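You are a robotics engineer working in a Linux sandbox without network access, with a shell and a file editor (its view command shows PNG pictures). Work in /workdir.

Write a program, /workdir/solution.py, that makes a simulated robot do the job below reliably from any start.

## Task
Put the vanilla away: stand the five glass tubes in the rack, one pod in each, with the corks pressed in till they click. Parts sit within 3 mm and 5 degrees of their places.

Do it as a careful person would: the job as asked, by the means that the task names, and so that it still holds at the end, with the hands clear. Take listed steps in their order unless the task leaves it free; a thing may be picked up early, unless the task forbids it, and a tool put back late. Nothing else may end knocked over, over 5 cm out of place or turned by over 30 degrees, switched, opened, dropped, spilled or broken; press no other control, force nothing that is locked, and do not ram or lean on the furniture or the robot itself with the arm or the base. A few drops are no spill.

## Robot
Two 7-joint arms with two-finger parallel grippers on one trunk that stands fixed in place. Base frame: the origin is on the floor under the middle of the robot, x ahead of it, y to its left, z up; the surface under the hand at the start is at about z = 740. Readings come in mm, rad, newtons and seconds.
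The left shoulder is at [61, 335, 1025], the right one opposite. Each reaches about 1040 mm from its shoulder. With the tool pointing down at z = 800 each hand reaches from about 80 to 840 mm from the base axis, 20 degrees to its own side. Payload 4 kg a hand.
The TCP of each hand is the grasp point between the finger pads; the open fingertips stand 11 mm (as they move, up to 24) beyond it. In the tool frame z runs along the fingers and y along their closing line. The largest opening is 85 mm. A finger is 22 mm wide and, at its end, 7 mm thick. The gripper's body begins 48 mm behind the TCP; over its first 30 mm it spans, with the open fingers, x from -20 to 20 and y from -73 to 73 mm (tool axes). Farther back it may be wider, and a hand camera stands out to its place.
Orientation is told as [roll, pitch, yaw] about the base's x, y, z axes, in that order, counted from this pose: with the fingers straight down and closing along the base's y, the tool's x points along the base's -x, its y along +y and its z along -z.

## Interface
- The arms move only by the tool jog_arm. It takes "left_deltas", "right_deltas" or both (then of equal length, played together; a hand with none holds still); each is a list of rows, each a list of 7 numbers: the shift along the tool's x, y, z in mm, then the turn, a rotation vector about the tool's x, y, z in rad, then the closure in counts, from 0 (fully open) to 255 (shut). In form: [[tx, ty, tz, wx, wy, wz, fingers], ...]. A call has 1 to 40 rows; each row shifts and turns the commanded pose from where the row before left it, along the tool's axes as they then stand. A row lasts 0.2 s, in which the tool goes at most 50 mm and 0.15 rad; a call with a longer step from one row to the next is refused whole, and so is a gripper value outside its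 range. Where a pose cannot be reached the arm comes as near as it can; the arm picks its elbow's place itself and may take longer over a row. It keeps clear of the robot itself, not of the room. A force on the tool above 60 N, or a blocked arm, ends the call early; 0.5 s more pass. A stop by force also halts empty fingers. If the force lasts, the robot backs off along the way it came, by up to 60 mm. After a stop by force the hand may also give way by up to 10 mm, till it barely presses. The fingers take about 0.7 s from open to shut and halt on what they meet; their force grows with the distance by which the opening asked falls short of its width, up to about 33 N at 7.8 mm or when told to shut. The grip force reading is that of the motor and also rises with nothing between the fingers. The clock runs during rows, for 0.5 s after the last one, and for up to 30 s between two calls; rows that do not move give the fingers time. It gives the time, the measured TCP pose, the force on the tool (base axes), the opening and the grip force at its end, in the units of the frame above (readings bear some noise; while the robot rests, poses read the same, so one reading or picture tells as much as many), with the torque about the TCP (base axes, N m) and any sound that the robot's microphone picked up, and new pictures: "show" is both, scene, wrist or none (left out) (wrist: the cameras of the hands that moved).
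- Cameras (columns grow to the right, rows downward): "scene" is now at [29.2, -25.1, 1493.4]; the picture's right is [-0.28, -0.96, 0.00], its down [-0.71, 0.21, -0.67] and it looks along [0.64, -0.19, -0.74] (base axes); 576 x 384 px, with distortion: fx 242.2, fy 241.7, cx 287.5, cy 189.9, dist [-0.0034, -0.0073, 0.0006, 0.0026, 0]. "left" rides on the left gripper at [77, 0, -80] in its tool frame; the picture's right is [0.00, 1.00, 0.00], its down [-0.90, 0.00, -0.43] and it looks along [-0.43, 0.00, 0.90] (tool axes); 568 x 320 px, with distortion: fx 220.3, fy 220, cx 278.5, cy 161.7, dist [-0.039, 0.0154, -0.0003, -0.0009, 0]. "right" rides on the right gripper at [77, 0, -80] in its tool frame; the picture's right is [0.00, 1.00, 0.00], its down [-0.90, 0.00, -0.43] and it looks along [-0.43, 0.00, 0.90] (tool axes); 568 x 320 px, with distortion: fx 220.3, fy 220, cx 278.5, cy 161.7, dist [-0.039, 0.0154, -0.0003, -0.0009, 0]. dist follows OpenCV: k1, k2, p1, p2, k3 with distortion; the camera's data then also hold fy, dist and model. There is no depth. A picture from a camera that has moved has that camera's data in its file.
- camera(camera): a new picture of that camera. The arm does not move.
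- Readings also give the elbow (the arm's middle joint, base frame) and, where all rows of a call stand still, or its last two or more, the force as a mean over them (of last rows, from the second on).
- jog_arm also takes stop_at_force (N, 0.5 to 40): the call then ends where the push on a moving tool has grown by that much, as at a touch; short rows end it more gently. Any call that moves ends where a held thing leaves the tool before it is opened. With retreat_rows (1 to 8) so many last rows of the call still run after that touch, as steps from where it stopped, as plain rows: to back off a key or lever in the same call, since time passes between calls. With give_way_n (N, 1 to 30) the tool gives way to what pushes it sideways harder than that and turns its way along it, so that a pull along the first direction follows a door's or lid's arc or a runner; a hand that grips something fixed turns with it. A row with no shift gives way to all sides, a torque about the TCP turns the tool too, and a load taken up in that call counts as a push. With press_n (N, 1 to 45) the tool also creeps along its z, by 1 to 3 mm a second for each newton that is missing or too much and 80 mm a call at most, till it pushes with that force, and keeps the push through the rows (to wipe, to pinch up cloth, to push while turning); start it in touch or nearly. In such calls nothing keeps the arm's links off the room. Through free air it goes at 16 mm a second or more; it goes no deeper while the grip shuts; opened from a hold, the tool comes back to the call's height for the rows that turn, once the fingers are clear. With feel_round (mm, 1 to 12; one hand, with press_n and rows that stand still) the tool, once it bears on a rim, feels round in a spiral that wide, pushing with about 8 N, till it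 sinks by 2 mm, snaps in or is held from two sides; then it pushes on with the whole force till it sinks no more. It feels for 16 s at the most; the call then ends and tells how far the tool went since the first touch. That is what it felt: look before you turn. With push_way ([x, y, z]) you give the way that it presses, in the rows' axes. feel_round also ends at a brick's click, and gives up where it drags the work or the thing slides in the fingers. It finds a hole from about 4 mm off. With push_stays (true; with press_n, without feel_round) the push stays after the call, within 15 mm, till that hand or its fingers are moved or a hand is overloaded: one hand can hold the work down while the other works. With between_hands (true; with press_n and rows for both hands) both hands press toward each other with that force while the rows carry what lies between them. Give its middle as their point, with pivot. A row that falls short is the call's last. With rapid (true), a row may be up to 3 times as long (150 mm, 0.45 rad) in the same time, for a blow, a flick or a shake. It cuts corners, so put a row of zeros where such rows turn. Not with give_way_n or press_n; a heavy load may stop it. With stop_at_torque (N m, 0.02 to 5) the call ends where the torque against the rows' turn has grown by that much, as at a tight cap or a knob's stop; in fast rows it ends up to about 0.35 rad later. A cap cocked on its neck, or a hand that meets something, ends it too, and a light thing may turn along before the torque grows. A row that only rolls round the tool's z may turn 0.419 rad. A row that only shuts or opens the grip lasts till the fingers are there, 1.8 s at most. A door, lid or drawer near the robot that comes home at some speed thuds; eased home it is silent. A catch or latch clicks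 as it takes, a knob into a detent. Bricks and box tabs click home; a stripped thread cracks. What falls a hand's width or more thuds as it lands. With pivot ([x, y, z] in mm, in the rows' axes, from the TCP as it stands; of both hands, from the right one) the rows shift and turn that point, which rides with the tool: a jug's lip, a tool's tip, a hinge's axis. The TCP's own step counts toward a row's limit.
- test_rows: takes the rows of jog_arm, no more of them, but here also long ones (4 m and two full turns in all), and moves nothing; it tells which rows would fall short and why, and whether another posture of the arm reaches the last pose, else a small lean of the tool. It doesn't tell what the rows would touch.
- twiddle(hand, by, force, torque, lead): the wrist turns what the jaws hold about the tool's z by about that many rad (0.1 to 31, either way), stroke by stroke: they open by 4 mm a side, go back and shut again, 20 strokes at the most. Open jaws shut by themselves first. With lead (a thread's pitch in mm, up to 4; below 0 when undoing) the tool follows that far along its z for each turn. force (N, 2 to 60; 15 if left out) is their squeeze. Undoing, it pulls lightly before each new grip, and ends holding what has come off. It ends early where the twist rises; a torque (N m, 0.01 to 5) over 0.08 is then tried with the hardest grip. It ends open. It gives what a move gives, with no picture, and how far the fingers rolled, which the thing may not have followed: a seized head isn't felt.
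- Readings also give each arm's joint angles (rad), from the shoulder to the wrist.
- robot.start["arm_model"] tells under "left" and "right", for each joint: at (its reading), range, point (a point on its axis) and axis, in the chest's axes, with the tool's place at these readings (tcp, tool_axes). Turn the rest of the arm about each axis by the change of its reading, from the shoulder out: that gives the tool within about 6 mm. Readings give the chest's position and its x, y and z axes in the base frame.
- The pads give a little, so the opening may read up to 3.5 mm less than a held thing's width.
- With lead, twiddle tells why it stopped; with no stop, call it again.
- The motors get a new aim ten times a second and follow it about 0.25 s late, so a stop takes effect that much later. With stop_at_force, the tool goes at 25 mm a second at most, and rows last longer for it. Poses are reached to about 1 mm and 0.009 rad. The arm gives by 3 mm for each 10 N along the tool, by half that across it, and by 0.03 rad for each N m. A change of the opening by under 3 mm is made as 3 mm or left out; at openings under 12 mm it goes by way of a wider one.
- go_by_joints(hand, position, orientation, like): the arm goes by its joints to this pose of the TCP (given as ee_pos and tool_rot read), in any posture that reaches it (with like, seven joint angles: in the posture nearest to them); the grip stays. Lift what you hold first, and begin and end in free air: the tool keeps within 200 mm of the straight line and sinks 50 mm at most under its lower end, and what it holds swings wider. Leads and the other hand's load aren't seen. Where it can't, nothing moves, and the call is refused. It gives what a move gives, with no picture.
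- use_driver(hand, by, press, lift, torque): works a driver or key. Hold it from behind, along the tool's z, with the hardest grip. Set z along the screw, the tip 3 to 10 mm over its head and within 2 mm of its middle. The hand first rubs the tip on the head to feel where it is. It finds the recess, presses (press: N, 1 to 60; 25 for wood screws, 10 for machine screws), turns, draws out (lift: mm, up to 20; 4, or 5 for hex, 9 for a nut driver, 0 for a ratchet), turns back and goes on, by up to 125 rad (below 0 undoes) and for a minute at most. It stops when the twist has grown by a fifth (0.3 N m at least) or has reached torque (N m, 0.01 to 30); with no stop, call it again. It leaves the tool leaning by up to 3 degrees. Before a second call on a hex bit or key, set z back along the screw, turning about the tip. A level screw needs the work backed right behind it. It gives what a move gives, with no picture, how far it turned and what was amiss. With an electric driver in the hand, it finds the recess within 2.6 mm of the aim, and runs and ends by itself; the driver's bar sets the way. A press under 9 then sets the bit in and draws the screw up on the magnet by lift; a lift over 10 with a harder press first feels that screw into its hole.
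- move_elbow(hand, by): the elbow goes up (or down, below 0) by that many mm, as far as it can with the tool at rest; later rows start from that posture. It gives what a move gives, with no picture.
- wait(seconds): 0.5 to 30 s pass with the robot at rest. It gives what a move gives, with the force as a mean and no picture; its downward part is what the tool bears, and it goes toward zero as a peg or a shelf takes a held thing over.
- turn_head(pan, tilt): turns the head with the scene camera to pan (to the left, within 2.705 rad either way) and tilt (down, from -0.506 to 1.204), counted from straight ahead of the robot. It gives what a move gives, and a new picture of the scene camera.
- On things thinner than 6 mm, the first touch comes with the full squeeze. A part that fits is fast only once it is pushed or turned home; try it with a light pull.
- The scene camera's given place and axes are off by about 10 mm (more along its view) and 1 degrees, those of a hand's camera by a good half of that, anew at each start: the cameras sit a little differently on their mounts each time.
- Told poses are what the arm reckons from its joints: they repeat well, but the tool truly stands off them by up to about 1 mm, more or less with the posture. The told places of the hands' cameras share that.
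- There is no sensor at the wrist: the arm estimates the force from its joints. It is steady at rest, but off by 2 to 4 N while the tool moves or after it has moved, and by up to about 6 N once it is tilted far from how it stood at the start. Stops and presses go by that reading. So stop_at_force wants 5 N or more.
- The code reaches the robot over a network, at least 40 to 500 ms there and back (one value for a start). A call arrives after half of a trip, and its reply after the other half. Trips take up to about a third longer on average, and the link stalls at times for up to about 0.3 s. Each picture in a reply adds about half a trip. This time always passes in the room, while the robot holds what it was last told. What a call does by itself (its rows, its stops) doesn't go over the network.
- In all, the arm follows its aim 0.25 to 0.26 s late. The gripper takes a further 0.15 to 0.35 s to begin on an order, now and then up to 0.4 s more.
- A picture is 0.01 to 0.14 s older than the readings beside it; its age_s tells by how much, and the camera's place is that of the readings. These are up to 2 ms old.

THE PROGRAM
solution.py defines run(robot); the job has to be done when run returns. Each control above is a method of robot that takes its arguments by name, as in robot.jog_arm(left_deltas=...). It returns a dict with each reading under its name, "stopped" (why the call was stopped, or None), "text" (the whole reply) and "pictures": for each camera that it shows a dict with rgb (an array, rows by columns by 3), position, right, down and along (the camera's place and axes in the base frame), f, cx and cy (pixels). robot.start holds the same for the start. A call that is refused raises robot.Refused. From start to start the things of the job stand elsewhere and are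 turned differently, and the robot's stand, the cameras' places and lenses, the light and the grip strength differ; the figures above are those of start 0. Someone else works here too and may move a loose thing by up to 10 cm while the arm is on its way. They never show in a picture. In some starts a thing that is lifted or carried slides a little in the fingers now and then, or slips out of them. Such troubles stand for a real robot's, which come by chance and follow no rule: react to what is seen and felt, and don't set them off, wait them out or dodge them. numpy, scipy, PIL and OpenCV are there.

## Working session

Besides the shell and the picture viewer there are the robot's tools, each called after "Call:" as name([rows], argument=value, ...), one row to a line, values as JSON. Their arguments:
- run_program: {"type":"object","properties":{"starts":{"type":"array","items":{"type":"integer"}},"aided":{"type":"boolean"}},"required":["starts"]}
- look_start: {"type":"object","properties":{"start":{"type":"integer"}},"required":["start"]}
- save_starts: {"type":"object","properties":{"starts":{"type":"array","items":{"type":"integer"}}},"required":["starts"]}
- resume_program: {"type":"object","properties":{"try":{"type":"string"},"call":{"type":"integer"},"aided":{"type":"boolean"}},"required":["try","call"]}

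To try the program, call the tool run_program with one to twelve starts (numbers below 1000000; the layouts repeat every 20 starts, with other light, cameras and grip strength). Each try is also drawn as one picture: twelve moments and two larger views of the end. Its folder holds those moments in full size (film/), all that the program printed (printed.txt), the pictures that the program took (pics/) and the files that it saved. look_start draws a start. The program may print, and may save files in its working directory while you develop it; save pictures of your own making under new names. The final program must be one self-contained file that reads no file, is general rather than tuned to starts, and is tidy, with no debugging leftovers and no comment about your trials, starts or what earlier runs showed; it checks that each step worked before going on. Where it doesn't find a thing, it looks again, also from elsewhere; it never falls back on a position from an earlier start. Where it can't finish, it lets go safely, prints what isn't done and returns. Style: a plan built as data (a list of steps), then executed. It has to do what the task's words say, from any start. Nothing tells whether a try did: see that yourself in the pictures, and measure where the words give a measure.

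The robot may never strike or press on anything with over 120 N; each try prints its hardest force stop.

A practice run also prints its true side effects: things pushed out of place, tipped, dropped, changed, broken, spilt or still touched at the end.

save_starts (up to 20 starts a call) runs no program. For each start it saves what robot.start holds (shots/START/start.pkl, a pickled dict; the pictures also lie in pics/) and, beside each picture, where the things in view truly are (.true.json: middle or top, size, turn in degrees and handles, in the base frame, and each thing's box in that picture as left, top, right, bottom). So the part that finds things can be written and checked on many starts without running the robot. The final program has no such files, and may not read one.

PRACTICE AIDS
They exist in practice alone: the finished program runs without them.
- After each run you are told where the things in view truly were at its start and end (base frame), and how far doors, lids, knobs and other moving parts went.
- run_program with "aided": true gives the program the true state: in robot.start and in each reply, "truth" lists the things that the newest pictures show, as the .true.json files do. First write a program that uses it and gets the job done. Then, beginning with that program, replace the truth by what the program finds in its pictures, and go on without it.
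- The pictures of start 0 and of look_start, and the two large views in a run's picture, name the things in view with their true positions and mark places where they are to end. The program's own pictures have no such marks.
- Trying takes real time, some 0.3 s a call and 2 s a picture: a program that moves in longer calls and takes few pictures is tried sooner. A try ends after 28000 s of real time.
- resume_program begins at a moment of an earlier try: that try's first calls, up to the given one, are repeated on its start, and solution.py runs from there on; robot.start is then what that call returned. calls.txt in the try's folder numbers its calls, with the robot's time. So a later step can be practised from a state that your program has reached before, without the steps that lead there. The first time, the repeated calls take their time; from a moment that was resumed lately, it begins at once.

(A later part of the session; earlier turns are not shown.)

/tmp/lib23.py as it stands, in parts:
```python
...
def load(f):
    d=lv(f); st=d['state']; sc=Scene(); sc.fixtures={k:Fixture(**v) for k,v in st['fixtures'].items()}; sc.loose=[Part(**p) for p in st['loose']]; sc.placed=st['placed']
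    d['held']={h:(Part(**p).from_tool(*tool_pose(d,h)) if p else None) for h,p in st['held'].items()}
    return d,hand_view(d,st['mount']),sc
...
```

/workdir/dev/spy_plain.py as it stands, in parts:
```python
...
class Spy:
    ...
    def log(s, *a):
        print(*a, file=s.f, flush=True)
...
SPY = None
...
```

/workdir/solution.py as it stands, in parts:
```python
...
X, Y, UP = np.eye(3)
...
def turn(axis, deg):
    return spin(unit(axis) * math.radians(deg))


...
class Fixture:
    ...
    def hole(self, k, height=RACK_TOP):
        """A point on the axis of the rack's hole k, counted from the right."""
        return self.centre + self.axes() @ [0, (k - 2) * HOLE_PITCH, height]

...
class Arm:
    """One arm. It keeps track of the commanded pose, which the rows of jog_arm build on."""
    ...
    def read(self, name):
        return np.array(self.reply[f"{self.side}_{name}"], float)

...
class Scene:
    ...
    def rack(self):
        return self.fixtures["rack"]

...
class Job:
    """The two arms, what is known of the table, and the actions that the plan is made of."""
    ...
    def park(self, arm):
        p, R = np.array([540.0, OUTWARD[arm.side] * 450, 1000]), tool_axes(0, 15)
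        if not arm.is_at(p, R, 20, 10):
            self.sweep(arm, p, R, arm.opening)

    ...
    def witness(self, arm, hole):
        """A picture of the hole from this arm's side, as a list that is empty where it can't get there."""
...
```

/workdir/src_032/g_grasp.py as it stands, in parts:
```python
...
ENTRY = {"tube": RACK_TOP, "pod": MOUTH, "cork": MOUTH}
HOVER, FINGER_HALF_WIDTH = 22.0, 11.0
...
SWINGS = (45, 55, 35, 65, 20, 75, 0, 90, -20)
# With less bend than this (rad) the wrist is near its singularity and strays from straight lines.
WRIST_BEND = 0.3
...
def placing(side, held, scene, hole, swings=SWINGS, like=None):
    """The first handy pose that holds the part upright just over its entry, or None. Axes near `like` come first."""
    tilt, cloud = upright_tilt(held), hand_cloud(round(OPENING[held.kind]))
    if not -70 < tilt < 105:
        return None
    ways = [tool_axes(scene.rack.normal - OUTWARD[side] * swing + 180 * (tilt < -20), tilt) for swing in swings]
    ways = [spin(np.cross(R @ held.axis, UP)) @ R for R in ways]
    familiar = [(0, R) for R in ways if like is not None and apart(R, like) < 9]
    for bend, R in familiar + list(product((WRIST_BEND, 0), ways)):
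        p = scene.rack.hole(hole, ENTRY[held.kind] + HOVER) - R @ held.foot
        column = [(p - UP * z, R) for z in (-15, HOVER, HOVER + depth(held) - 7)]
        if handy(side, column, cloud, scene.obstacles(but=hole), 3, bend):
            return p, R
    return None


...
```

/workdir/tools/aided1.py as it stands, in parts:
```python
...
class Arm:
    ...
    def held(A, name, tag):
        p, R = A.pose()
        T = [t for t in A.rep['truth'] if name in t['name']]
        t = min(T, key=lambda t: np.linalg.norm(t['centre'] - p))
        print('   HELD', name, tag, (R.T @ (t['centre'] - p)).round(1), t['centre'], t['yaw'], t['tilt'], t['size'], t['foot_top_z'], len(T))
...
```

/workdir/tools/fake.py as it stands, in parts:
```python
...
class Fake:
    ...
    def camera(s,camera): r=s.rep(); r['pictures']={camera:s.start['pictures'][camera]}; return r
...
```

```bash
cd /workdir && cat src/e_find.py
```

```text
# ---------------------------------------------------------------- finding things

MAP_CORNER, MAP_CELLS, MAP_PITCH = np.array([280.0, -760.0]), (360, 760), 2.0
MARKS = {"tube": ((38, 41, 44, 47), (-7, -3, 0, 3, 7)), "pod": (tuple(range(-56, 57, 4)), (0,)),
         "cork": ((-6, 0, 6), (-7, 0, 7))}


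def steepness(eye, points):
    """How much a look from the eye counts for these points: most from straight above and from near."""
    offset = eye - points
    distance = np.linalg.norm(offset, axis=-1)
    return np.maximum(offset[..., 2] / distance - 0.5, 0) ** 2 * 1200 / distance


def map_cells(z):
    x, y = np.meshgrid(*(MAP_CORNER[i] + MAP_PITCH * np.arange(MAP_CELLS[i]) for i in range(2)))
    return np.dstack([x, y, np.full_like(x, z)]).astype(np.float32)


def top_map(views, z):
    """The views laid together at height z: their edges, and their colours as logarithms against the table's."""
    cells, total, weights = map_cells(z), 0.0, 0.002
    for view in views:
        pixels = view.project(cells).astype(np.float32)
        colour, tint, free = (cv2.remap(image, pixels, None, cv2.INTER_LINEAR)
                              for image in (view.colour, view.tint, view.free))
        weight = (cv2.erode(free, np.ones((3, 3))) * steepness(view.eye, cells))[..., None].astype(np.float32)
        total, weights = total + weight * np.dstack([edginess(colour), tint]), weights + weight
    return np.split(cv2.GaussianBlur(total / weights, (0, 0), 0.6), [2], axis=-1)


def likeness(kind, tint):
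    """From 0 to 1, how much each cell looks like a tube's label, a pod, a cork, or the middle of the tray or board."""
    light, redness, blueness = tint.mean(-1), tint[..., 0] - tint[..., 1], tint[..., 2] - tint[..., 1]
    if kind in ("tray", "board"):
        cue = -light / 0.4 if kind == "tray" else (blueness - redness) / 0.5
        return np.clip(cv2.blur(cue, (81, 101)), 0.3, 1) ** 2
    if kind == "pod":
        return np.clip(cv2.morphologyEx(light, cv2.MORPH_BLACKHAT, np.ones((15, 15))) / 0.5, 0, 1)
    if kind == "tube":
        return np.clip(cv2.morphologyEx(tint[..., 2], cv2.MORPH_TOPHAT, np.ones((17, 17))) / 0.9, 0, 1)
    wooden = np.clip(2 - np.hypot(redness - 0.03, blueness / 2) / 0.08, 0, 1) * np.clip(4 * light + 3, 0, 1)
    rosy = tint[..., 0] + 2 * redness
    nearby = cv2.GaussianBlur(wooden * rosy, (0, 0), 25) / (cv2.GaussianBlur(wooden, (0, 0), 25) + 1e-3)
    disc = cv2.getStructuringElement(cv2.MORPH_ELLIPSE, (17, 17))
    standing_out = cv2.morphologyEx(nearby + wooden * (rosy - nearby), cv2.MORPH_TOPHAT, disc)
    return wooden * np.clip(standing_out / 0.15, 0, 1)


def correlate(field, offsets, values):
    """For each cell, the mean product of the values and the field at these offsets from it."""
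    cells = np.round(offsets[:, :2] / MAP_PITCH).astype(int)
    half = np.abs(cells).max(0)
    pattern = np.zeros((*(2 * half[::-1] + 1), field.shape[2]), np.float32)
    np.add.at(pattern, tuple((cells + half).T[::-1]), values / len(cells))
    return sum(cv2.filter2D(field[..., c], -1, pattern[..., c], borderType=cv2.BORDER_CONSTANT)
               for c in range(field.shape[2]))


def proposals(views, shapes, count, spacing, allowed=1.0):
    """The places where one of the shapes, each given at the origin, matches the views best, with their matches."""
    kind = shapes[0].kind
    maps = {z: top_map(views, z) for z in {round(shape.face()) for shape in shapes}}
    looks = {z: likeness(kind, tint)[..., None] for z, (_, tint) in maps.items() if kind in MARKS}
    best, which = np.zeros(MAP_CELLS[::-1]), np.zeros(MAP_CELLS[::-1], int)
    for i, shape in enumerate(shapes):
        z, edges = round(shape.face()), shape.edges(shape.centre + UP * 1e4)
        edges = edges[(np.abs(edges[:, 0, 2] - z) < 7) & (np.abs(edges[:, 1, 2]) < 0.8)]
        match = allowed * correlate(maps[z][0], edges[:, 0], -doubled(unit(edges[:, 1, :2])))
        if looks:
            places, aside = MARKS[kind]
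            marks = shape.along(np.array(places))[:, None] + np.outer(aside, shape.side)
            match *= correlate(looks[z], marks.reshape(-1, 3), np.ones((1, 1)))
        which[match > best], best = i, np.maximum(best, match)
    found = []
    for _ in range(count):
        row, column = np.unravel_index(best.argmax(), best.shape)
        place = MAP_CORNER + MAP_PITCH * np.array([column, row])
        found.append((float(best[row, column]), shapes[which[row, column]].shifted(np.r_[place, 0, 0, 0, 0])))
        cv2.circle(best, (int(column), int(row)), round(spacing / MAP_PITCH), 0.0, -1)
    return found


def sightings(thing, views, solids=()):
    """The views that show enough of the thing, each with a mask of the edge points in sight."""
    masks = [view.sees(thing.edges(view.eye)[:, 0], [thing, *solids]) for view in views]
    return [(view, mask) for view, mask in zip(views, masks) if mask.sum() >= 14]


def supports(thing, sights):
    return np.hstack([[]] + [view.support(thing.edges(view.eye)[mask]) for view, mask in sights])


def nudge(thing, sights, offsets):
    """The thing, moved by the offset that brings its edges nearest to those in the pictures."""
    total = np.zeros(len(offsets))
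    for view, mask in sights:
        edges = thing.edges(view.eye)[mask]
        field = lookup(view.soft, view.project(edges[:, 0] + offsets[:, None]))
        total += ((field * doubled(view.trace(edges)[1])).sum(-1) - 0.06).sum(-1)
    return total.max(), thing.shifted(np.r_[offsets[total.argmax()], 0, 0, 0])


def grid(*axes):
    """Offsets for (direction, reach, step) along each of the axes."""
    offsets = np.zeros((1, 3))
    for way, reach, step in axes:
        offsets = (offsets[:, None] + np.outer(np.arange(-reach, reach + 0.01, step), way)).reshape(-1, 3)
    return offsets


def fit(thing, sights, spread, basis=np.eye(6)):
    """The thing, aligned with the pictures' edges by the shifts and turns in `basis`."""
    def edges_for(x):
        moved = thing.shifted(x @ basis)
        return [moved.edges(view.eye)[mask] for view, mask in sights]

    return thing.shifted(align([view for view, _ in sights], edges_for, spread) @ basis) if sights else thing


def best_fit(rivals, views, solids, offsets, spread, basis=np.eye(6), favour=lambda thing: 0.0):
    """The rival that the views bear out best once it is aligned with them, and its mean support."""
    nudged = [nudge(rival, sightings(rival, views, solids), offsets) for rival in rivals]
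    results = []
    for _, thing in sorted(nudged, key=lambda entry: -entry[0] - favour(entry[1]))[:4]:
        thing = fit(thing, sightings(thing, views, solids), spread, basis)
        support = supports(thing, sightings(thing, views, solids))
        results.append(((support - 0.1).sum() + favour(thing), thing, float(support.sum() / (len(support) + 3))))
    return max(results, key=lambda entry: entry[0])[1:]


def is_dark(pod, views):
    """Whether a supposed pod is a dark stripe in the views; the board's rails have much the same outline."""
    line = pod.along(np.linspace(-45, 45, 19))
    stripes = line + np.multiply.outer([0, 9, -9], pod.side)[:, None]
    light = [lookup(view.tint, view.project(stripes[:, view.sees(line)])).mean(-1) for view in views]
    middle, *flanks = np.hstack([np.zeros((3, 1)), *light])
    return np.median(middle) < -0.42 and np.median(np.maximum(*flanks) - middle) > 0.18


def darkness(view, place):
    """How dark the darkest narrow stripe is that runs up the clear glass of a tube from this place."""
    across, stripes = unit(np.cross(UP, view.eye - place)), []
    for lean in np.linspace(-0.08, 0.08, 5):
        window = place + UP * 12 + grid((UP + lean * across, 20, 2), (across, 16, 1))
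        light = cv2.blur(lookup(view.tint, view.project(window)).mean(-1).reshape(21, -1), (3, 3))
        stripes.append(np.percentile(cv2.morphologyEx(light, cv2.MORPH_BLACKHAT, np.ones((1, 13))), 40, 0)[9:-9])
    return float(np.max(stripes))


def pad_edges(view):
    """The edges of the wide open finger pads, where they stood for this view."""
    lines = (((-11, 42.5, 5), (-11, 42.5, -24)), ((11, 43.85, 5), (11, 43.85, -25)), ((11, 48.95, 6), (11, 48.95, -25)),
             ((11, 44.5, 6.75), (11, 48, 6.75)), ((11, 44.5, -27.45), (11, 48, -27.45)),
             ((-8, 42.5, 10.05), (8, 42.5, 10.05)))
    p, R = view.pose
    edges = np.vstack([line_edge(*np.multiply(line, [1, sign, 1]), 1.2) for line in lines for sign in (1, -1)])
    return edges @ R.T + [p, np.zeros(3)]


def rough_mount(views):
    """The shift of a camera for which the pads lie best on the edges that all its views have in common."""
    view, field = views[0], np.mean([view.soft for view in views], 0)
    edges, shifts = pad_edges(view)[::2], grid((X, 21, 0.75), (Y, 21, 0.75), (UP, 26, 2))
    pixels = view.project(edges[:, 0] - (shifts @ view.axes.T)[:, None])
    match = (lookup(field, pixels) * doubled(view.trace(edges)[1])).sum((1, 2))
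    return np.r_[shifts[match.argmax()], 0, 0, 0]


def calibrate(views, rack, mount):
    """One camera's mount and the rack's place for which the rack and the pads lie right in all the views.

    Starts from rough values of both, and also gives the mean support of the rack or the pads, whichever is worse.
    """
    masks = [view.sees(rack.edges(view.eye)[:, 0], [rack]) for view in views]
    pads = [pad_edges(view) for view in views]

    def moved(x):
        return rack.shifted([x[6], x[7], 0, 0, 0, x[8]])

    def edges_for(x):
        for view in views:
            view.remount(mount + x[:6])
        return [np.vstack([moved(x).edges(view.eye)[mask], pad]) for view, mask, pad in zip(views, masks, pads)]

    def support(x):
        values = [np.split(view.support(edges), [mask.sum()]) for view, edges, mask in zip(views, edges_for(x), masks)]
        return min(np.hstack(group).mean() for group in zip(*values))

    spread, reaches = [3, 3, 3, 1, 1, 1, 10, 10, 3], (8, 6, 5, 4, 3, 3, 2, 2, 1.2, 1.2, 0.8, 0.8)
    x = max((align(views, edges_for, spread, reaches[first:]) for first in (0, 3, 5)), key=support)
    return mount + x[:6], moved(x), support(x)
```

```bash
cd /workdir && cat > /tmp/podend.py <<'EOF'
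import pickle, glob, sys, numpy as np, math
for d in sorted(glob.glob('runs/022_start*')+glob.glob('runs/027_start*'))[:22]:
    fs=sorted(glob.glob(d+'/v*.pkl'))
    best=None
    for f in fs[::-1][:25]:
        v=pickle.load(open(f,'rb')); T=v['truth'] or []
        pods=[t for t in T if 'pod' in t['name'] and t['centre'][2]>800]
        tubes=[t for t in T if t['name']=='glass tube']
        if len(pods)==5 and len(tubes)==5: best=(f,pods,tubes);break
    if not best: print(d,'none'); continue
    f,pods,tubes=best
    print(f)
    for p in pods:
        t=min(tubes,key=lambda t:np.hypot(*(np.array(t['centre'])-p['centre'])[:2]))
        o=np.array(p['centre'])-t['centre']
        print('   off',o,'r %.1f'%np.hypot(*o[:2]),'tilt',p['tilt'],'yaw',p['yaw'],'size',p['size'],p['foot_top_z'],'| tube tilt',t['tilt'],t['yaw'],t['size'])
EOF
python /tmp/podend.py
```

```text
runs/022_start80/v0609_lineup_right.pkl
   off [ 0. -5. -9.] r 5.0 tilt 4 yaw -48.0 size [9.0, 5.0, 134.0] [762.0, 896.0] | tube tilt 0 -138.0 [24.0, 23.0, 160.0]
   off [ 0. -5. -9.] r 5.0 tilt 4 yaw -41.0 size [9.0, 5.0, 134.0] [762.0, 896.0] | tube tilt 0 -137.0 [24.0, 23.0, 160.0]
   off [ 0. -3. -9.] r 3.0 tilt 4 yaw -43.0 size [9.0, 5.0, 134.0] [762.0, 896.0] | tube tilt 0 -132.0 [24.0, 23.0, 160.0]
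   off [ 4. -3. -9.] r 5.0 tilt 2 yaw -39.0 size [9.0, 5.0, 134.0] [762.0, 896.0] | tube tilt 0 -129.0 [24.0, 23.0, 160.0]
   off [ 0. -5. -9.] r 5.0 tilt 4 yaw -36.0 size [9.0, 5.0, 134.0] [762.0, 896.0] | tube tilt 0 -127.0 [24.0, 23.0, 160.0]
runs/022_start81/v0717_lineup_right.pkl
   off [ 4. -3. -9.] r 5.0 tilt 0 yaw -38.0 size [9.0, 5.0, 134.0] [762.0, 896.0] | tube tilt 0 -137.0 [24.0, 23.0, 160.0]
   off [ 4. -3. -9.] r 5.0 tilt 3 yaw -39.0 size [9.0, 5.0, 134.0] [762.0, 896.0] | tube tilt 0 -125.0 [24.0, 23.0, 160.0]
   off [ 0. -3. -9.] r 3.0 tilt 4 yaw -37.0 size [9.0, 5.0, 134.0] [762.0, 896.0] | tube tilt 0 -116.0 [24.0, 23.0, 160.0]
   off [-1. -4. -9.] r 4.1 tilt 4 yaw -37.0 size [9.0, 5.0, 134.0] [762.0, 896.0] | tube tilt 0 -127.0 [24.0, 23.0, 160.0]
   off [ 3. -4. -9.] r 5.0 tilt 1 yaw -39.0 size [9.0, 5.0, 134.0] [762.0, 896.0] | tube tilt 0 -137.0 [24.0, 23.0, 160.0]
runs/022_start83/v0596_lineup_right.pkl
   off [-1. -5. -9.] r 5.1 tilt 5 yaw -57.0 size [9.0, 5.0, 134.0] [762.0, 896.0] | tube tilt 0 -150.0 [24.0, 23.0, 160.0]
   off [ 4.  2. -9.] r 4.5 tilt 4 yaw -39.0 size [9.0, 5.0, 134.0] [762.0, 896.0] | tube tilt 0 -127.0 [24.0, 23.0, 160.0]
   off [ 1. -4. -9.] r 4.1 tilt 2 yaw -51.0 size [9.0, 5.0, 134.0] [762.0, 896.0] | tube tilt 0 -139.0 [24.0, 23.0, 160.0]
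   off [-1. -4. -9.] r 4.1 tilt 4 yaw -52.0 size [9.0, 5.0, 134.0] [762.0, 896.0] | tube tilt 0 -137.0 [24.0, 23.0, 160.0]
   off [-1. -4. -9.] r 4.1 tilt 5 yaw -51.0 size [9.0, 5.0, 134.0] [762.0, 896.0] | tube tilt 0 -140.0 [24.0, 23.0, 160.0]
runs/022_start84/v0598_lineup_right.pkl
   off [-2. -5. -9.] r 5.4 tilt 2 yaw -76.0 size [9.0, 5.0, 134.0] [762.0, 896.0] | tube tilt 0 -151.0 [24.0, 23.0, 160.0]
   off [ 0. -4. -9.] r 4.0 tilt 5 yaw -52.0 size [9.0, 5.0, 134.0] [762.0, 896.0] | tube tilt 0 -143.0 [24.0, 23.0, 160.0]
   off [-1. -4. -9.] r 4.1 tilt 5 yaw -55.0 size [9.0, 5.0, 134.0] [762.0, 896.0] | tube tilt 0 -145.0 [24.0, 23.0, 160.0]
   off [ 2. -4. -9.] r 4.5 tilt 2 yaw -52.0 size [9.0, 5.0, 134.0] [762.0, 896.0] | tube tilt 0 -142.0 [24.0, 23.0, 160.0]
   off [  0.  -2. -10.] r 2.0 tilt 6 yaw -59.0 size [9.0, 5.0, 134.0] [761.0, 896.0] | tube tilt 0 -125.0 [24.0, 23.0, 160.0]
runs/022_start87/v0593_lineup_right.pkl
   off [ 0. -4. -9.] r 4.0 tilt 4 yaw -59.0 size [9.0, 5.0, 134.0] [762.0, 896.0] | tube tilt 0 -148.0 [24.0, 23.0, 160.0]
   off [ 0. -5. -9.] r 5.0 tilt 2 yaw -96.0 size [9.0, 5.0, 134.0] [762.0, 896.0] | tube tilt 0 -149.0 [24.0, 23.0, 160.0]
   off [  2.   0. -10.] r 2.0 tilt 6 yaw -52.0 size [9.0, 5.0, 134.0] [761.0, 896.0] | tube tilt 0 -158.0 [24.0, 23.0, 160.0]
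   off [ 5.  0. -9.] r 5.0 tilt 3 yaw -55.0 size [9.0, 5.0, 134.0] [762.0, 896.0] | tube tilt 0 -151.0 [24.0, 23.0, 160.0]
   off [ 0. -5. -9.] r 5.0 tilt 5 yaw -58.0 size [9.0, 5.0, 134.0] [762.0, 896.0] | tube tilt 0 -147.0 [24.0, 23.0, 160.0]
runs/022_start90/v0570_lineup_right.pkl
   off [ 1. -5. -9.] r 5.1 tilt 5 yaw -36.0 size [9.0, 5.0, 134.0] [762.0, 896.0] | tube tilt 0 -138.0 [24.0, 23.0, 160.0]
   off [ 0. -3. -9.] r 3.0 tilt 5 yaw -102.0 size [9.0, 5.0, 134.0] [762.0, 896.0] | tube tilt 0 -134.0 [24.0, 23.0, 160.0]
   off [ 3. -3. -9.] r 4.2 tilt 5 yaw -106.0 size [9.0, 5.0, 134.0] [762.0, 896.0] | tube tilt 0 -144.0 [24.0, 23.0, 160.0]
   off [ 0. -5. -9.] r 5.0 tilt 3 yaw -47.0 size [9.0, 5.0, 134.0] [762.0, 896.0] | tube tilt 0 -144.0 [24.0, 23.0, 160.0]
   off [ 5.  2. -9.] r 5.4 tilt 4 yaw -40.0 size [9.0, 5.0, 134.0] [762.0, 896.0] | tube tilt 0 -142.0 [24.0, 23.0, 160.0]
runs/022_start92/v0570_lineup_right.pkl
   off [ 2. -2. -9.] r 2.8 tilt 5 yaw -38.0 size [9.0, 5.0, 134.0] [761.0, 896.0] | tube tilt 0 -139.0 [24.0, 23.0, 160.0]
   off [ 1. -4. -9.] r 4.1 tilt 5 yaw -38.0 size [9.0, 5.0, 134.0] [762.0, 896.0] | tube tilt 0 -138.0 [24.0, 23.0, 160.0]
   off [-1. -3. -9.] r 3.2 tilt 5 yaw -107.0 size [9.0, 5.0, 134.0] [761.0, 896.0] | tube tilt 0 -141.0 [24.0, 23.0, 160.0]
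   off [-3. -3. -9.] r 4.2 tilt 4 yaw -68.0 size [9.0, 5.0, 134.0] [762.0, 896.0] | tube tilt 0 -134.0 [24.0, 23.0, 160.0]
   off [ 0. -4. -9.] r 4.0 tilt 5 yaw -47.0 size [9.0, 5.0, 134.0] [762.0, 896.0] | tube tilt 0 -139.0 [24.0, 23.0, 160.0]
runs/022_start94/v0608_lineup_right.pkl
   off [  2.  -2. -10.] r 2.8 tilt 6 yaw -49.0 size [9.0, 5.0, 134.0] [761.0, 896.0] | tube tilt 0 -139.0 [24.0, 23.0, 160.0]
   off [ 0. -5. -9.] r 5.0 tilt 5 yaw -44.0 size [9.0, 5.0, 134.0] [762.0, 896.0] | tube tilt 0 -134.0 [24.0, 23.0, 160.0]
   off [-1. -4. -9.] r 4.1 tilt 4 yaw -42.0 size [9.0, 5.0, 134.0] [762.0, 896.0] | tube tilt 0 -133.0 [24.0, 23.0, 160.0]
   off [ 0. -5. -9.] r 5.0 tilt 5 yaw -46.0 size [9.0, 5.0, 134.0] [762.0, 896.0] | tube tilt 0 -135.0 [24.0, 23.0, 160.0]
   off [ 1. -4. -9.] r 4.1 tilt 5 yaw -47.0 size [9.0, 5.0, 134.0] [762.0, 896.0] | tube tilt 0 -140.0 [24.0, 23.0, 160.0]
runs/022_start95/v0599_lineup_right.pkl
   off [ 0. -3. -9.] r 3.0 tilt 5 yaw -61.0 size [9.0, 5.0, 134.0] [762.0, 896.0] | tube tilt 0 -140.0 [24.0, 23.0, 160.0]
   off [ 3. -4. -9.] r 5.0 tilt 3 yaw -43.0 size [9.0, 5.0, 134.0] [762.0, 896.0] | tube tilt 0 -123.0 [24.0, 23.0, 160.0]
   off [ 2. -3. -9.] r 3.6 tilt 3 yaw -49.0 size [9.0, 5.0, 134.0] [762.0, 896.0] | tube tilt 0 -135.0 [24.0, 23.0, 160.0]
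   off [ 0. -4. -9.] r 4.0 tilt 4 yaw -44.0 size [9.0, 5.0, 134.0] [762.0, 896.0] | tube tilt 0 -134.0 [24.0, 23.0, 160.0]
   off [-2. -3. -9.] r 3.6 tilt 4 yaw -62.0 size [9.0, 5.0, 134.0] [762.0, 896.0] | tube tilt 0 -132.0 [24.0, 23.0, 160.0]
runs/022_start97/v0623_lineup_right.pkl
   off [ 2. -2. -9.] r 2.8 tilt 6 yaw -32.0 size [9.0, 5.0, 134.0] [761.0, 896.0] | tube tilt 0 -141.0 [24.0, 23.0, 160.0]
   off [-1. -4. -9.] r 4.1 tilt 4 yaw -42.0 size [9.0, 5.0, 134.0] [762.0, 896.0] | tube tilt 0 -143.0 [24.0, 23.0, 160.0]
   off [  2.  -1. -10.] r 2.2 tilt 7 yaw -31.0 size [9.0, 5.0, 134.0] [761.0, 896.0] | tube tilt 0 -136.0 [24.0, 23.0, 160.0]
   off [ 0. -4. -9.] r 4.0 tilt 4 yaw -44.0 size [9.0, 5.0, 134.0] [762.0, 896.0] | tube tilt 0 -136.0 [24.0, 23.0, 160.0]
   off [  2.  -1. -10.] r 2.2 tilt 6 yaw -34.0 size [9.0, 5.0, 134.0] [761.0, 896.0] | tube tilt 0 -132.0 [24.0, 23.0, 160.0]
runs/022_start98/v0673_lineup_right.pkl
   off [ 0. -4. -9.] r 4.0 tilt 4 yaw -44.0 size [9.0, 5.0, 134.0] [762.0, 896.0] | tube tilt 0 -136.0 [24.0, 23.0, 160.0]
   off [ 1. -3. -9.] r 3.2 tilt 5 yaw -31.0 size [9.0, 5.0, 134.0] [762.0, 896.0] | tube tilt 0 -139.0 [24.0, 23.0, 160.0]
   off [-1. -4. -9.] r 4.1 tilt 4 yaw -46.0 size [9.0, 5.0, 134.0] [762.0, 896.0] | tube tilt 0 -135.0 [24.0, 23.0, 160.0]
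   off [ 1. -4. -9.] r 4.1 tilt 5 yaw -44.0 size [9.0, 5.0, 134.0] [762.0, 896.0] | tube tilt 0 -134.0 [24.0, 23.0, 160.0]
   off [ 1. -4. -9.] r 4.1 tilt 5 yaw -44.0 size [9.0, 5.0, 134.0] [762.0, 896.0] | tube tilt 0 -134.0 [24.0, 23.0, 160.0]
runs/022_start99/v0611_lineup_right.pkl
   off [ 1. -4. -9.] r 4.1 tilt 4 yaw -40.0 size [9.0, 5.0, 134.0] [762.0, 896.0] | tube tilt 0 -128.0 [24.0, 23.0, 160.0]
   off [ 2. -2. -9.] r 2.8 tilt 5 yaw -57.0 size [9.0, 5.0, 134.0] [761.0, 896.0] | tube tilt 0 -133.0 [24.0, 23.0, 160.0]
   off [ 3. -4. -9.] r 5.0 tilt 2 yaw -22.0 size [9.0, 5.0, 134.0] [762.0, 896.0] | tube tilt 0 -103.0 [24.0, 23.0, 160.0]
   off [ 1. -4. -9.] r 4.1 tilt 3 yaw -40.0 size [9.0, 5.0, 134.0] [762.0, 896.0] | tube tilt 0 -131.0 [24.0, 23.0, 160.0]
   off [ 3. -4. -9.] r 5.0 tilt 3 yaw -51.0 size [9.0, 5.0, 134.0] [762.0, 896.0] | tube tilt 0 -140.0 [24.0, 23.0, 160.0]
runs/027_start0/v1020_lineup_right.pkl
   off [ 3. -4. -9.] r 5.0 tilt 1 yaw -50.0 size [9.0, 5.0, 134.0] [762.0, 896.0] | tube tilt 0 -136.0 [24.0, 23.0, 160.0]
   off [ 0. -5. -9.] r 5.0 tilt 4 yaw -47.0 size [9.0, 5.0, 134.0] [762.0, 896.0] | tube tilt 0 -136.0 [24.0, 23.0, 160.0]
   off [ 3. -4. -9.] r 5.0 tilt 2 yaw -46.0 size [9.0, 5.0, 134.0] [762.0, 896.0] | tube tilt 0 -137.0 [24.0, 23.0, 160.0]
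   off [ 3.  3. -9.] r 4.2 tilt 4 yaw 42.0 size [9.0, 5.0, 134.0] [762.0, 896.0] | tube tilt 0 -146.0 [24.0, 23.0, 160.0]
   off [ 0. -4. -9.] r 4.0 tilt 4 yaw -49.0 size [9.0, 5.0, 134.0] [762.0, 896.0] | tube tilt 0 -137.0 [24.0, 23.0, 160.0]
runs/027_start10/v0758_lineup_right.pkl
   off [ 0. -4. -9.] r 4.0 tilt 4 yaw -44.0 size [9.0, 5.0, 134.0] [762.0, 896.0] | tube tilt 0 -143.0 [24.0, 23.0, 160.0]
   off [ 3. -3. -9.] r 4.2 tilt 3 yaw -49.0 size [9.0, 5.0, 134.0] [762.0, 896.0] | tube tilt 0 -142.0 [24.0, 23.0, 160.0]
   off [ 0. -3. -9.] r 3.0 tilt 6 yaw -93.0 size [9.0, 5.0, 134.0] [761.0, 896.0] | tube tilt 0 -136.0 [24.0, 23.0, 160.0]
   off [  2.  -1. -10.] r 2.2 tilt 6 yaw -37.0 size [9.0, 5.0, 134.0] [761.0, 896.0] | tube tilt 0 -139.0 [24.0, 23.0, 160.0]
   off [ 3. -3. -9.] r 4.2 tilt 3 yaw -37.0 size [9.0, 5.0, 134.0] [762.0, 896.0] | tube tilt 0 -135.0 [24.0, 23.0, 160.0]
runs/027_start11 none
runs/027_start14/v0841_lineup_right.pkl
   off [ 0. -4. -9.] r 4.0 tilt 3 yaw -56.0 size [9.0, 5.0, 134.0] [762.0, 896.0] | tube tilt 0 -137.0 [24.0, 23.0, 160.0]
   off [-1. -1. -9.] r 1.4 tilt 6 yaw -43.0 size [9.0, 5.0, 134.0] [762.0, 896.0] | tube tilt 0 -134.0 [24.0, 23.0, 160.0]
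   off [ 3. -4. -9.] r 5.0 tilt 2 yaw -47.0 size [9.0, 5.0, 134.0] [762.0, 896.0] | tube tilt 0 -136.0 [24.0, 23.0, 160.0]
   off [-1. -3. -9.] r 3.2 tilt 5 yaw -42.0 size [9.0, 5.0, 134.0] [762.0, 896.0] | tube tilt 0 -133.0 [24.0, 23.0, 160.0]
   off [ 3. -3. -9.] r 4.2 tilt 4 yaw -43.0 size [9.0, 5.0, 134.0] [762.0, 896.0] | tube tilt 0 -134.0 [24.0, 23.0, 160.0]
runs/027_start16/v0844_lineup_right.pkl
   off [ 0. -4. -9.] r 4.0 tilt 4 yaw -53.0 size [9.0, 5.0, 134.0] [762.0, 896.0] | tube tilt 0 -144.0 [24.0, 23.0, 160.0]
   off [ 4. -1. -9.] r 4.1 tilt 5 yaw -66.0 size [9.0, 5.0, 134.0] [762.0, 896.0] | tube tilt 0 -144.0 [24.0, 23.0, 160.0]
   off [ 1. -2. -9.] r 2.2 tilt 5 yaw -69.0 size [9.0, 5.0, 134.0] [761.0, 896.0] | tube tilt 0 -144.0 [24.0, 23.0, 160.0]
   off [ 0.  2. -9.] r 2.0 tilt 174 yaw 131.0 size [9.0, 5.0, 134.0] [762.0, 896.0] | tube tilt 0 -145.0 [24.0, 23.0, 160.0]
   off [ 1. -5. -9.] r 5.1 tilt 2 yaw -54.0 size [9.0, 5.0, 134.0] [762.0, 896.0] | tube tilt 0 -152.0 [24.0, 23.0, 160.0]
runs/027_start19/v0884_lineup_right.pkl
   off [-1. -3. -9.] r 3.2 tilt 4 yaw -45.0 size [9.0, 5.0, 134.0] [762.0, 896.0] | tube tilt 0 -129.0 [24.0, 23.0, 160.0]
   off [ 1. -5. -9.] r 5.1 tilt 5 yaw -40.0 size [9.0, 5.0, 134.0] [762.0, 896.0] | tube tilt 0 -131.0 [24.0, 23.0, 160.0]
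   off [ 4. -3. -9.] r 5.0 tilt 0 yaw -40.0 size [9.0, 5.0, 134.0] [762.0, 896.0] | tube tilt 0 -130.0 [24.0, 23.0, 160.0]
   off [ 0. -4. -9.] r 4.0 tilt 176 yaw -39.0 size [9.0, 5.0, 134.0] [762.0, 896.0] | tube tilt 0 -134.0 [24.0, 23.0, 160.0]
   off [ 3. -1. -9.] r 3.2 tilt 5 yaw -40.0 size [9.0, 5.0, 134.0] [762.0, 896.0] | tube tilt 0 -132.0 [24.0, 23.0, 160.0]
runs/027_start3/v0837_lineup_right.pkl
   off [ 3. -4. -9.] r 5.0 tilt 3 yaw -49.0 size [9.0, 5.0, 134.0] [762.0, 896.0] | tube tilt 0 -141.0 [24.0, 23.0, 160.0]
   off [ 0. -4. -9.] r 4.0 tilt 4 yaw -49.0 size [9.0, 5.0, 134.0] [762.0, 896.0] | tube tilt 0 -139.0 [24.0, 23.0, 160.0]
   off [ 4. -3. -9.] r 5.0 tilt 2 yaw -49.0 size [9.0, 5.0, 134.0] [762.0, 896.0] | tube tilt 0 -140.0 [24.0, 23.0, 160.0]
   off [-2.  3. -9.] r 3.6 tilt 4 yaw 136.0 size [9.0, 5.0, 134.0] [762.0, 896.0] | tube tilt 0 -142.0 [24.0, 23.0, 160.0]
   off [ 2. -4. -9.] r 4.5 tilt 3 yaw -49.0 size [9.0, 5.0, 134.0] [762.0, 896.0] | tube tilt 0 -141.0 [24.0, 23.0, 160.0]
runs/027_start5/v0820_lineup_right.pkl
   off [-2. -3. -9.] r 3.6 tilt 4 yaw -57.0 size [9.0, 5.0, 134.0] [762.0, 896.0] | tube tilt 0 -138.0 [24.0, 23.0, 160.0]
   off [ 3. -3. -9.] r 4.2 tilt 0 yaw -45.0 size [9.0, 5.0, 134.0] [762.0, 896.0] | tube tilt 0 -136.0 [24.0, 23.0, 160.0]
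   off [ 3. -3. -9.] r 4.2 tilt 4 yaw -48.0 size [9.0, 5.0, 134.0] [762.0, 896.0] | tube tilt 0 -137.0 [24.0, 23.0, 160.0]
   off [-1.  1. -9.] r 1.4 tilt 174 yaw 140.0 size [9.0, 5.0, 134.0] [761.0, 896.0] | tube tilt 0 -138.0 [24.0, 23.0, 160.0]
   off [-1. -4. -9.] r 4.1 tilt 3 yaw -60.0 size [9.0, 5.0, 134.0] [762.0, 896.0] | tube tilt 0 -137.0 [24.0, 23.0, 160.0]
runs/027_start7/v0914_take_right.pkl
   off [-1. -5. -9.] r 5.1 tilt 4 yaw -57.0 size [9.0, 5.0, 134.0] [762.0, 896.0] | tube tilt 0 -150.0 [24.0, 23.0, 160.0]
   off [ 3. -2. -9.] r 3.6 tilt 4 yaw -63.0 size [9.0, 5.0, 134.0] [762.0, 896.0] | tube tilt 0 -139.0 [24.0, 23.0, 160.0]
   off [-2. -4. -9.] r 4.5 tilt 5 yaw -60.0 size [9.0, 5.0, 134.0] [762.0, 896.0] | tube tilt 0 -154.0 [24.0, 23.0, 160.0]
   off [ 3. -3. -9.] r 4.2 tilt 5 yaw -23.0 size [9.0, 5.0, 134.0] [762.0, 896.0] | tube tilt 0 -152.0 [24.0, 23.0, 160.0]
   off [ 2. -4. -9.] r 4.5 tilt 1 yaw -42.0 size [9.0, 5.0, 134.0] [762.0, 896.0] | tube tilt 0 -150.0 [24.0, 23.0, 160.0]
runs/027_start8/v0785_lineup_right.pkl
   off [ 1. -3. -9.] r 3.2 tilt 6 yaw -50.0 size [9.0, 5.0, 134.0] [762.0, 896.0] | tube tilt 0 -140.0 [24.0, 23.0, 160.0]
   off [ 0. -4. -9.] r 4.0 tilt 5 yaw -53.0 size [9.0, 5.0, 134.0] [762.0, 896.0] | tube tilt 0 -144.0 [24.0, 23.0, 160.0]
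   off [ 3. -4. -9.] r 5.0 tilt 1 yaw -53.0 size [9.0, 5.0, 134.0] [762.0, 896.0] | tube tilt 0 -143.0 [24.0, 23.0, 160.0]
   off [-1. -4. -9.] r 4.1 tilt 4 yaw -50.0 size [9.0, 5.0, 134.0] [762.0, 896.0] | tube tilt 0 -145.0 [24.0, 23.0, 160.0]
   off [ 0. -4. -9.] r 4.0 tilt 4 yaw -50.0 size [9.0, 5.0, 134.0] [762.0, 896.0] | tube tilt 0 -137.0 [24.0, 23.0, 160.0]
```

```bash
cd /workdir && cat > /tmp/podtime.py <<'EOF'
import pickle, glob, sys, numpy as np, math
for d in sys.argv[1:]:
    hist={}
    for f in sorted(glob.glob(d+'/v*.pkl')):
        v=pickle.load(open(f,'rb')); T=v['truth'] or []
        tubes=[t for t in T if t['name']=='glass tube' and abs(t['centre'][2]-838)<2]
        for p in T:
            if 'pod' in p['name'] and abs(p['centre'][2]-829)<2 and tubes:
                t=min(tubes,key=lambda t:np.hypot(*(np.array(t['centre'])-p['centre'])[:2]))
                o=np.array(p['centre'])-t['centre']
                if np.hypot(*o[:2])>12: continue
                key=min(hist,key=lambda k:abs(k-t['centre'][1]),default=None)
                if key is None or abs(key-t['centre'][1])>15: key=t['centre'][1]; hist[key]=[]
                s=(int(o[0]),int(o[1]),p['tilt'],int(p['yaw']))
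                if not hist[key] or hist[key][-1][1]!=s: hist[key].append((int(v['readings']['time_s']),s))
    print(d)
    for k,h in hist.items(): print('  ',k,h)
EOF
python /tmp/podtime.py runs/022_start8[0134] runs/022_start9[0247]; grep -n "FEEL insert pod" -A6 runs/022_start80/log.txt | cut -c1-200 | head -40
```

```text
runs/022_start80
   42.0 [(574, (2, -4, 2, -40)), (925, (0, -5, 4, -41))]
   -7.0 [(628, (4, -3, 1, -40)), (925, (3, -3, 2, -40)), (1090, (0, -5, 4, -36))]
   -55.0 [(678, (2, -4, 2, -38)), (925, (4, -3, 2, -38)), (1014, (4, -3, 2, -39))]
   -103.0 [(735, (1, -4, 4, -38)), (925, (0, -4, 4, -48)), (963, (0, -5, 4, -48))]
   -151.0 [(794, (0, -3, 4, -42)), (873, (0, -3, 4, -43))]
runs/022_start81
   121.0 [(475, (3, -4, 1, -39)), (572, (3, -3, 1, -39)), (742, (3, -4, 1, -39))]
   73.0 [(523, (4, -3, 0, -38))]
   25.0 [(572, (3, -4, 3, -37)), (742, (2, -4, 3, -37)), (994, (-1, -4, 4, -37))]
   -22.0 [(617, (0, -4, 4, -37)), (742, (1, -4, 4, -37)), (943, (0, -3, 4, -37))]
   -70.0 [(663, (4, -3, 3, -38)), (742, (4, -3, 3, -39))]
runs/022_start83
   50.0 [(441, (3, -4, 1, -51)), (814, (1, -4, 2, -51))]
   3.0 [(483, (3, -4, 1, -47)), (814, (4, 2, 4, -39))]
   -46.0 [(522, (-2, -4, 4, -52)), (755, (-1, -4, 4, -52))]
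   -94.0 [(561, (1, -4, 4, -51)), (716, (-1, -5, 5, -57))]
   -141.0 [(600, (0, -4, 5, -51)), (814, (-1, -4, 5, -51))]
runs/022_start84
   168.0 [(521, (2, -4, 2, -53)), (858, (2, -4, 2, -52))]
   121.0 [(570, (-1, -3, 5, -50)), (905, (0, -3, 5, -50)), (970, (-1, -4, 5, -55))]
   72.0 [(620, (0, -2, 6, -60)), (781, (0, -3, 6, -60)), (905, (0, -2, 6, -59))]
   26.0 [(672, (3, -5, 2, -49)), (858, (0, -4, 5, -52))]
   -23.0 [(722, (-2, -4, 2, -76)), (781, (-2, -5, 2, -76))]
runs/022_start90
   42.0 [(465, (1, -5, 3, -47)), (801, (0, -5, 4, -47)), (922, (0, -5, 3, -47))]
   -6.0 [(516, (2, 0, 5, -100)), (631, (2, -1, 5, -100)), (801, (2, 0, 5, -99)), (922, (3, -3, 5, -106))]
   -54.0 [(573, (-1, -3, 5, -102)), (801, (0, -3, 5, -102))]
   -102.0 [(631, (2, -4, 1, -32)), (801, (5, 1, 4, -40)), (922, (5, 2, 4, -40))]
   -149.0 [(687, (2, -5, 4, -34)), (735, (2, -5, 4, -35)), (801, (1, -5, 5, -35)), (922, (1, -5, 5, -36))]
runs/022_start92
   59.0 [(440, (3, -4, 2, -47)), (727, (0, -4, 5, -47))]
   10.0 [(487, (-1, -3, 4, -71)), (534, (1, -4, 4, -71)), (727, (-2, -3, 4, -71)), (854, (-3, -3, 4, -68))]
   -38.0 [(534, (0, -4, 5, -107)), (727, (1, -3, 5, -107)), (791, (0, -3, 5, -107)), (854, (-1, -3, 5, -107))]
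   -85.0 [(575, (2, -5, 4, -37)), (727, (1, -4, 5, -38))]
   -133.0 [(625, (3, -1, 5, -38)), (727, (2, -2, 5, -38))]
runs/022_start94
   213.0 [(507, (2, -5, 4, -46)), (551, (1, -5, 4, -46)), (595, (0, -5, 5, -46))]
   165.0 [(551, (1, -4, 5, -44)), (924, (1, -4, 5, -47))]
   117.0 [(595, (1, -5, 5, -43)), (811, (1, -5, 4, -43)), (868, (0, -5, 5, -44))]
   69.0 [(640, (3, -4, 2, -44)), (811, (0, -4, 4, -42)), (868, (-1, -4, 4, -42))]
   19.0 [(685, (1, -1, 6, -48)), (755, (2, -2, 6, -48)), (811, (2, -2, 6, -49))]
runs/022_start97
   42.0 [(512, (-2, -3, 4, -42)), (946, (-1, -3, 4, -42)), (1069, (-1, -4, 4, -42))]
   -5.0 [(562, (2, 0, 7, -30)), (1069, (2, -1, 7, -31))]
   -53.0 [(612, (2, -4, 3, -44)), (946, (0, -4, 4, -44))]
   -100.0 [(664, (1, -2, 7, -34)), (946, (2, -1, 6, -34))]
   -148.0 [(712, (2, -2, 6, -32))]
430:FEEL insert pod drop 105.7 left 3.3
431-  294 571.2 jog r insert 1 [585.0, 28.2, 930.0] w 18.1 F [-3.8, -3.8, 0.9] [-0.09, 1.15, -0.58, 2.13, 0.64, -1.28, 0.49]  
432-  295 572.5 jog r insert 2 [550.9, -15.4, 936.6] w 18.1 F [-3.6, -3.2, 0.7] [-0.18, 1.13, -0.55, 2.27, 0.72, -1.36, 0.52]  
433-  296 573.7 jog l witness 1 [538.9, 176.8, 972.1] w 10.4 F [2.0, 2.2, 2.7] [-0.76, 0.51, -1.12, 2.05, 0.34, 0.24, 1.89]  
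434-  297 574.8 jog l witness 1 [538.9, 176.8, 972.0] w 10.4 F [1.9, 2.2, 2.7] [-0.76, 0.51, -1.12, 2.05, 0.34, 0.24, 1.89]  
435-  298 PIC witness left
436-DARK 0.45 err [-2.3  2.4  0. ] 2.0deg foot [-0.8  4.2 -0. ] (tilt 2)
--
475:FEEL insert pod drop 105.4 left 3.2
476-  326 624.9 jog r insert 1 [590.2, -20.5, 930.3] w 18.1 F [-3.7, -4.2, 1.5] [-0.35, 1.25, -0.77, 2.15, 0.75, -1.1, 0.64]  
477-  327 626.2 jog r insert 2 [555.7, -64.0, 937.1] w 18.1 F [-3.9, -3.6, 1.2] [-0.47, 1.24, -0.74, 2.28, 0.84, -1.15, 0.66]  
478-  328 627.4 jog l witness 1 [543.8, 128.5, 972.3] w 10.4 F [-0.1, 2.1, 3.6] [-0.54, 0.47, -0.97, 2.03, 0.34, 0.21, 1.78]  
479-  329 628.5 jog l witness 1 [543.8, 128.5, 972.2] w 10.4 F [-0.2, 2.0, 3.6] [-0.54, 0.47, -0.97, 2.03, 0.34, 0.21, 1.78]  
480-  330 PIC witness left
481-DARK 0.50 err [-4.2  2.7  0. ] 1.0deg foot [-3.4  3.6 -0. ] (tilt 1)
--
517:FEEL insert pod drop 105.9 left 2.3
518-  355 674.9 jog r insert 1 [595.4, -67.0, 930.0] w 18.1 F [-4.1, -2.7, 2.2] [-0.57, 1.35, -0.91, 2.15, 0.85, -0.9, 0.71]  
519-  356 676.2 jog r insert 2 [561.0, -110.9, 937.2] w 18.1 F [-3.5, -2.5, 2.0] [-0.71, 1.33, -0.88, 2.26, 0.94, -0.91, 0.7]  
520-  357 677.4 jog l witness 1 [548.9, 80.8, 972.4] w 10.4 F [0.5, 1.5, 2.1] [-0.28, 0.44, -0.8, 1.98, 0.34, 0.19, 1.65]  
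521-  358 678.5 jog l witness 1 [548.9, 80.8, 972.3] w 10.4 F [0.5, 1.5, 2.0] [-0.28, 0.44, -0.8, 1.98, 0.34, 0.19, 1.65]  
522-  359 PIC witness left
523-DARK 0.52 err [-2.7  4.1  0. ] 2.0deg foot [-1.3  6.  -0. ] (tilt 2)
--
563:FEEL insert pod drop 105.5 left 3.4
564-  388 731.6 jog r insert 1 [601.8, -115.6, 930.9] w 18.1 F [-3.9, -4.2, 2.6] [-0.72, 1.37, -0.93, 2.12, 1.02, -0.8, 0.6]  
565-  389 732.9 jog r insert 2 [566.8, -158.9, 939.4] w 18.1 F [-2.8, -4.7, 1.1] [-0.87, 1.35, -0.92, 2.22, 1.13, -0.78, 0.56]  
566-  390 734.1 jog l witness 1 [554.6, 33.4, 972.0] w 10.4 F [1.9, 2.7, 2.6] [-0.04, 0.44, -0.64, 1.92, 0.36, 0.19, 1.54]  
567-  391 735.2 jog l witness 1 [554.6, 33.4, 972.0] w 10.4 F [1.8, 2.7, 2.5] [-0.04, 0.44, -0.64, 1.92, 0.36, 0.19, 1.54]  
568-  392 PIC witness left
569-DARK 0.46 err [-1.4  4.5  0. ] 4.0deg foot [ 1.4  8.1 -0.2] (tilt 4)
--
610:FEEL insert pod drop 105.2 left 1.8
611-  422 791.0 jog r insert 1 [606.9, -162.5, 929.6] w 18.1 F [-2.9, -5.1, 3.1] [-0.67, 1.18, -0.64, 2.1, 1.21, -1.02, 0.28]  
612-  423 792.3 jog r insert 2 [572.1, -205.9, 937.6] w 18.1 F [-3.1, -3.2, 1.1] [-0.8, 1.14, -0.61, 2.17, 1.33, -1.04, 0.24]  
613-  424 793.4 jog l witness 1 [559.6, -14.3, 971.7] w 10.4 F [-0.6, 1.6, 2.7] [0.18, 0.47, -0.49, 1.83, 0.39, 0.21, 1.43]  
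614-  425 794.5 jog l witness 1 [559.6, -14.3, 971.7] w 10.4 F [-0.6, 1.5, 2.6] [0.18, 0.47, -0.49, 1.83, 0.39, 0.21, 1.43]  
615-  426 PIC witness left
616-DARK 0.46 err [-1.4  3.8  0. ] 4.0deg foot [ 1.7  7.2 -0.2] (tilt 4)
```

```bash
cd /workdir
python - <<'EOF'
import re
s=open('src/g_grasp.py').read()
s=s.replace('''# With less bend than this (rad)''','''# A bowed pod let go upright tips onto its belly, far off the tube's axis. Leaning toward its ends' side by this angle,
# with its foot a little the other way, it rests with its tip on the wall and its middle on the axis.
LEAN, FOOT_ASIDE = {"tube": 0.0, "pod": 4.0, "cork": 0.0}, {"tube": 0.0, "pod": -1.0, "cork": 0.0}
# With less bend than this (rad)''')
s=s.replace('''    familiar = [(0, R)''','''    ways = [turn(np.cross(UP, R @ held.side), LEAN[held.kind]) @ R for R in ways]
    familiar = [(0, R)''')
s=s.replace('''        p = scene.rack.hole(hole, ENTRY[held.kind] + HOVER) - R @ held.foot
''','''        p = scene.rack.hole(hole, ENTRY[held.kind] + HOVER) - R @ (held.foot - held.side * FOOT_ASIDE[held.kind])
''')
open('src/g_grasp.py','w').write(s)
EOF
diff src_032/g_grasp.py src/g_grasp.py
cat > dev/lean.py <<'EOF'
# ---- lean experiment (development only)
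SETS = [(4.0, -1.0), (4.5, -2.0), (3.6, 0.0), (5.0, -1.0), (5.0, -2.5)]
_put = Job.put
def put(self, kind, hole):
    if kind == 'pod':
        k = (hole + int(abs(SPY.start['left_ee_pos'][0]) * 10)) % len(SETS)
        LEAN['pod'], FOOT_ASIDE['pod'] = SETS[k]; SPY.log('LEANSET', hole, *SETS[k])
    return _put(self, kind, hole)
Job.put = put
_grip = Arm.grip
def grip(self, opening):
    if SPY.tags and SPY.tags[-1] == 'insert' and 'pod' in SPY.step:
        SPY.tags.append('prerelease'); SPY.camera(camera=self.side); SPY.tags.pop()
    return _grip(self, opening)
Arm.grip = grip
_wd = Job.withdraw
def withdraw(self):
    _wd(self); arm = self.arms['right']; SPY.tags.append('end'); self.witness(arm, 2); SPY.tags.pop(); self.park(arm)
Job.withdraw = withdraw
EOF
cat dev/spy_plain.py dev/lean.py > dev/spy.py && ./build.sh dev; sed -n 1,40p tools/dry.py
```

```text
13a14,16
> # A bowed pod let go upright tips onto its belly, far off the tube's axis. Leaning toward its ends' side by this angle,
> # with its foot a little the other way, it rests with its tip on the wall and its middle on the axis.
> LEAN, FOOT_ASIDE = {"tube": 0.0, "pod": 4.0, "cork": 0.0}, {"tube": 0.0, "pod": -1.0, "cork": 0.0}
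105a109
>     ways = [turn(np.cross(UP, R @ held.side), LEAN[held.kind]) @ R for R in ways]
108c112
<         p = scene.rack.hole(hole, ENTRY[held.kind] + HOVER) - R @ held.foot
---
>         p = scene.rack.hole(hole, ENTRY[held.kind] + HOVER) - R @ (held.foot - held.side * FOOT_ASIDE[held.kind])
1701 /workdir/solution.py
# kinematic dry run of the job with the vision replaced by the truth
import sys,os,warnings; warnings.simplefilter('ignore')
exec(open('/workdir/tools/lib.py').read())
import fake
def main(n):
    F=fake.Fake(n); d=dict(truth=F.T)
    def parts(): 
        out=[]
        for P in true_parts(d):
            Q=tp(P)
            if Q.kind=='cork' and Q.axis[2]>.99: Q=Part.resting('cork',Q.centre)
            out.append(Q)
        return out
    rack=true_rack(d); P0=parts()
    def mid(kind):
        Q=[P for P in P0 if P.kind==kind]; return at_height(np.mean([P.centre for P in Q],0),TABLE),Q[0].az
    c,a=mid('pod'); fx=dict(rack=rack,table=Fixture('table',np.array([min(450,min(P.centre[0] for P in P0)-15)+350,0,TABLE]),0),tray=Fixture('tray',*mid('tube')),board=Fixture('board',c-heading(a)*41,a),card=Fixture('card',rack.centre+X*215,0))
    Arm.look=lambda s: 1
    Scene.guesses=lambda s,v,k:[rack]
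    globals()['calibrate']=lambda l,r,m:(np.zeros(6),rack,.5); globals()['rough_mount']=lambda v:np.zeros(6); Scene.find_fixture=lambda s,v,k:s.fixtures.update(rack=rack)
    def ts(s,v,h): s.fixtures.update(fx); s.loose=[P for P in parts() if P.centre[2]<790]
    Scene.take_stock=ts
    Scene.look_again=lambda s,p,v:p
    Scene.check=Scene.follow_rack=lambda s,*a:None
    Scene.in_hand=lambda s,h,*a:h
    Scene.shows=lambda *a:True
    class V: 
        def __init__(s,side): s.side=side
        def remount(s,m): pass
    Arm.look=lambda s: V(s.side)
    fd=FD; lg=[]
    def feel(s,drop,step=8):
        if drop==23: s.heard='snap'; fd(s,15); return 8
        if s.held:
            r=fd(s,drop-4); q=s.read('joint angles'); lg.append(f"{s.held.kind[0]}{s.side[0]} t{upright_tilt(s.held):.0f} sw{-OUTWARD[s.side]*(azimuth(s.aim[1][:,2])-rack.normal):.0f} q6={q[5]:.1f}"); return r
        r=fd(s,drop); lg.append(f"[{azimuth(s.aim[1][:,0]):.0f},{angle(s.aim[1][:,2],-UP):.0f},{s.read('joint angles')[5]:.1f}]"); return r
    Arm.feel_down=feel
    gj=F.go_by_joints; cnt=[0]
    def g(**k): cnt[0]+=1; return gj(**k)
    F.go_by_joints=g
```

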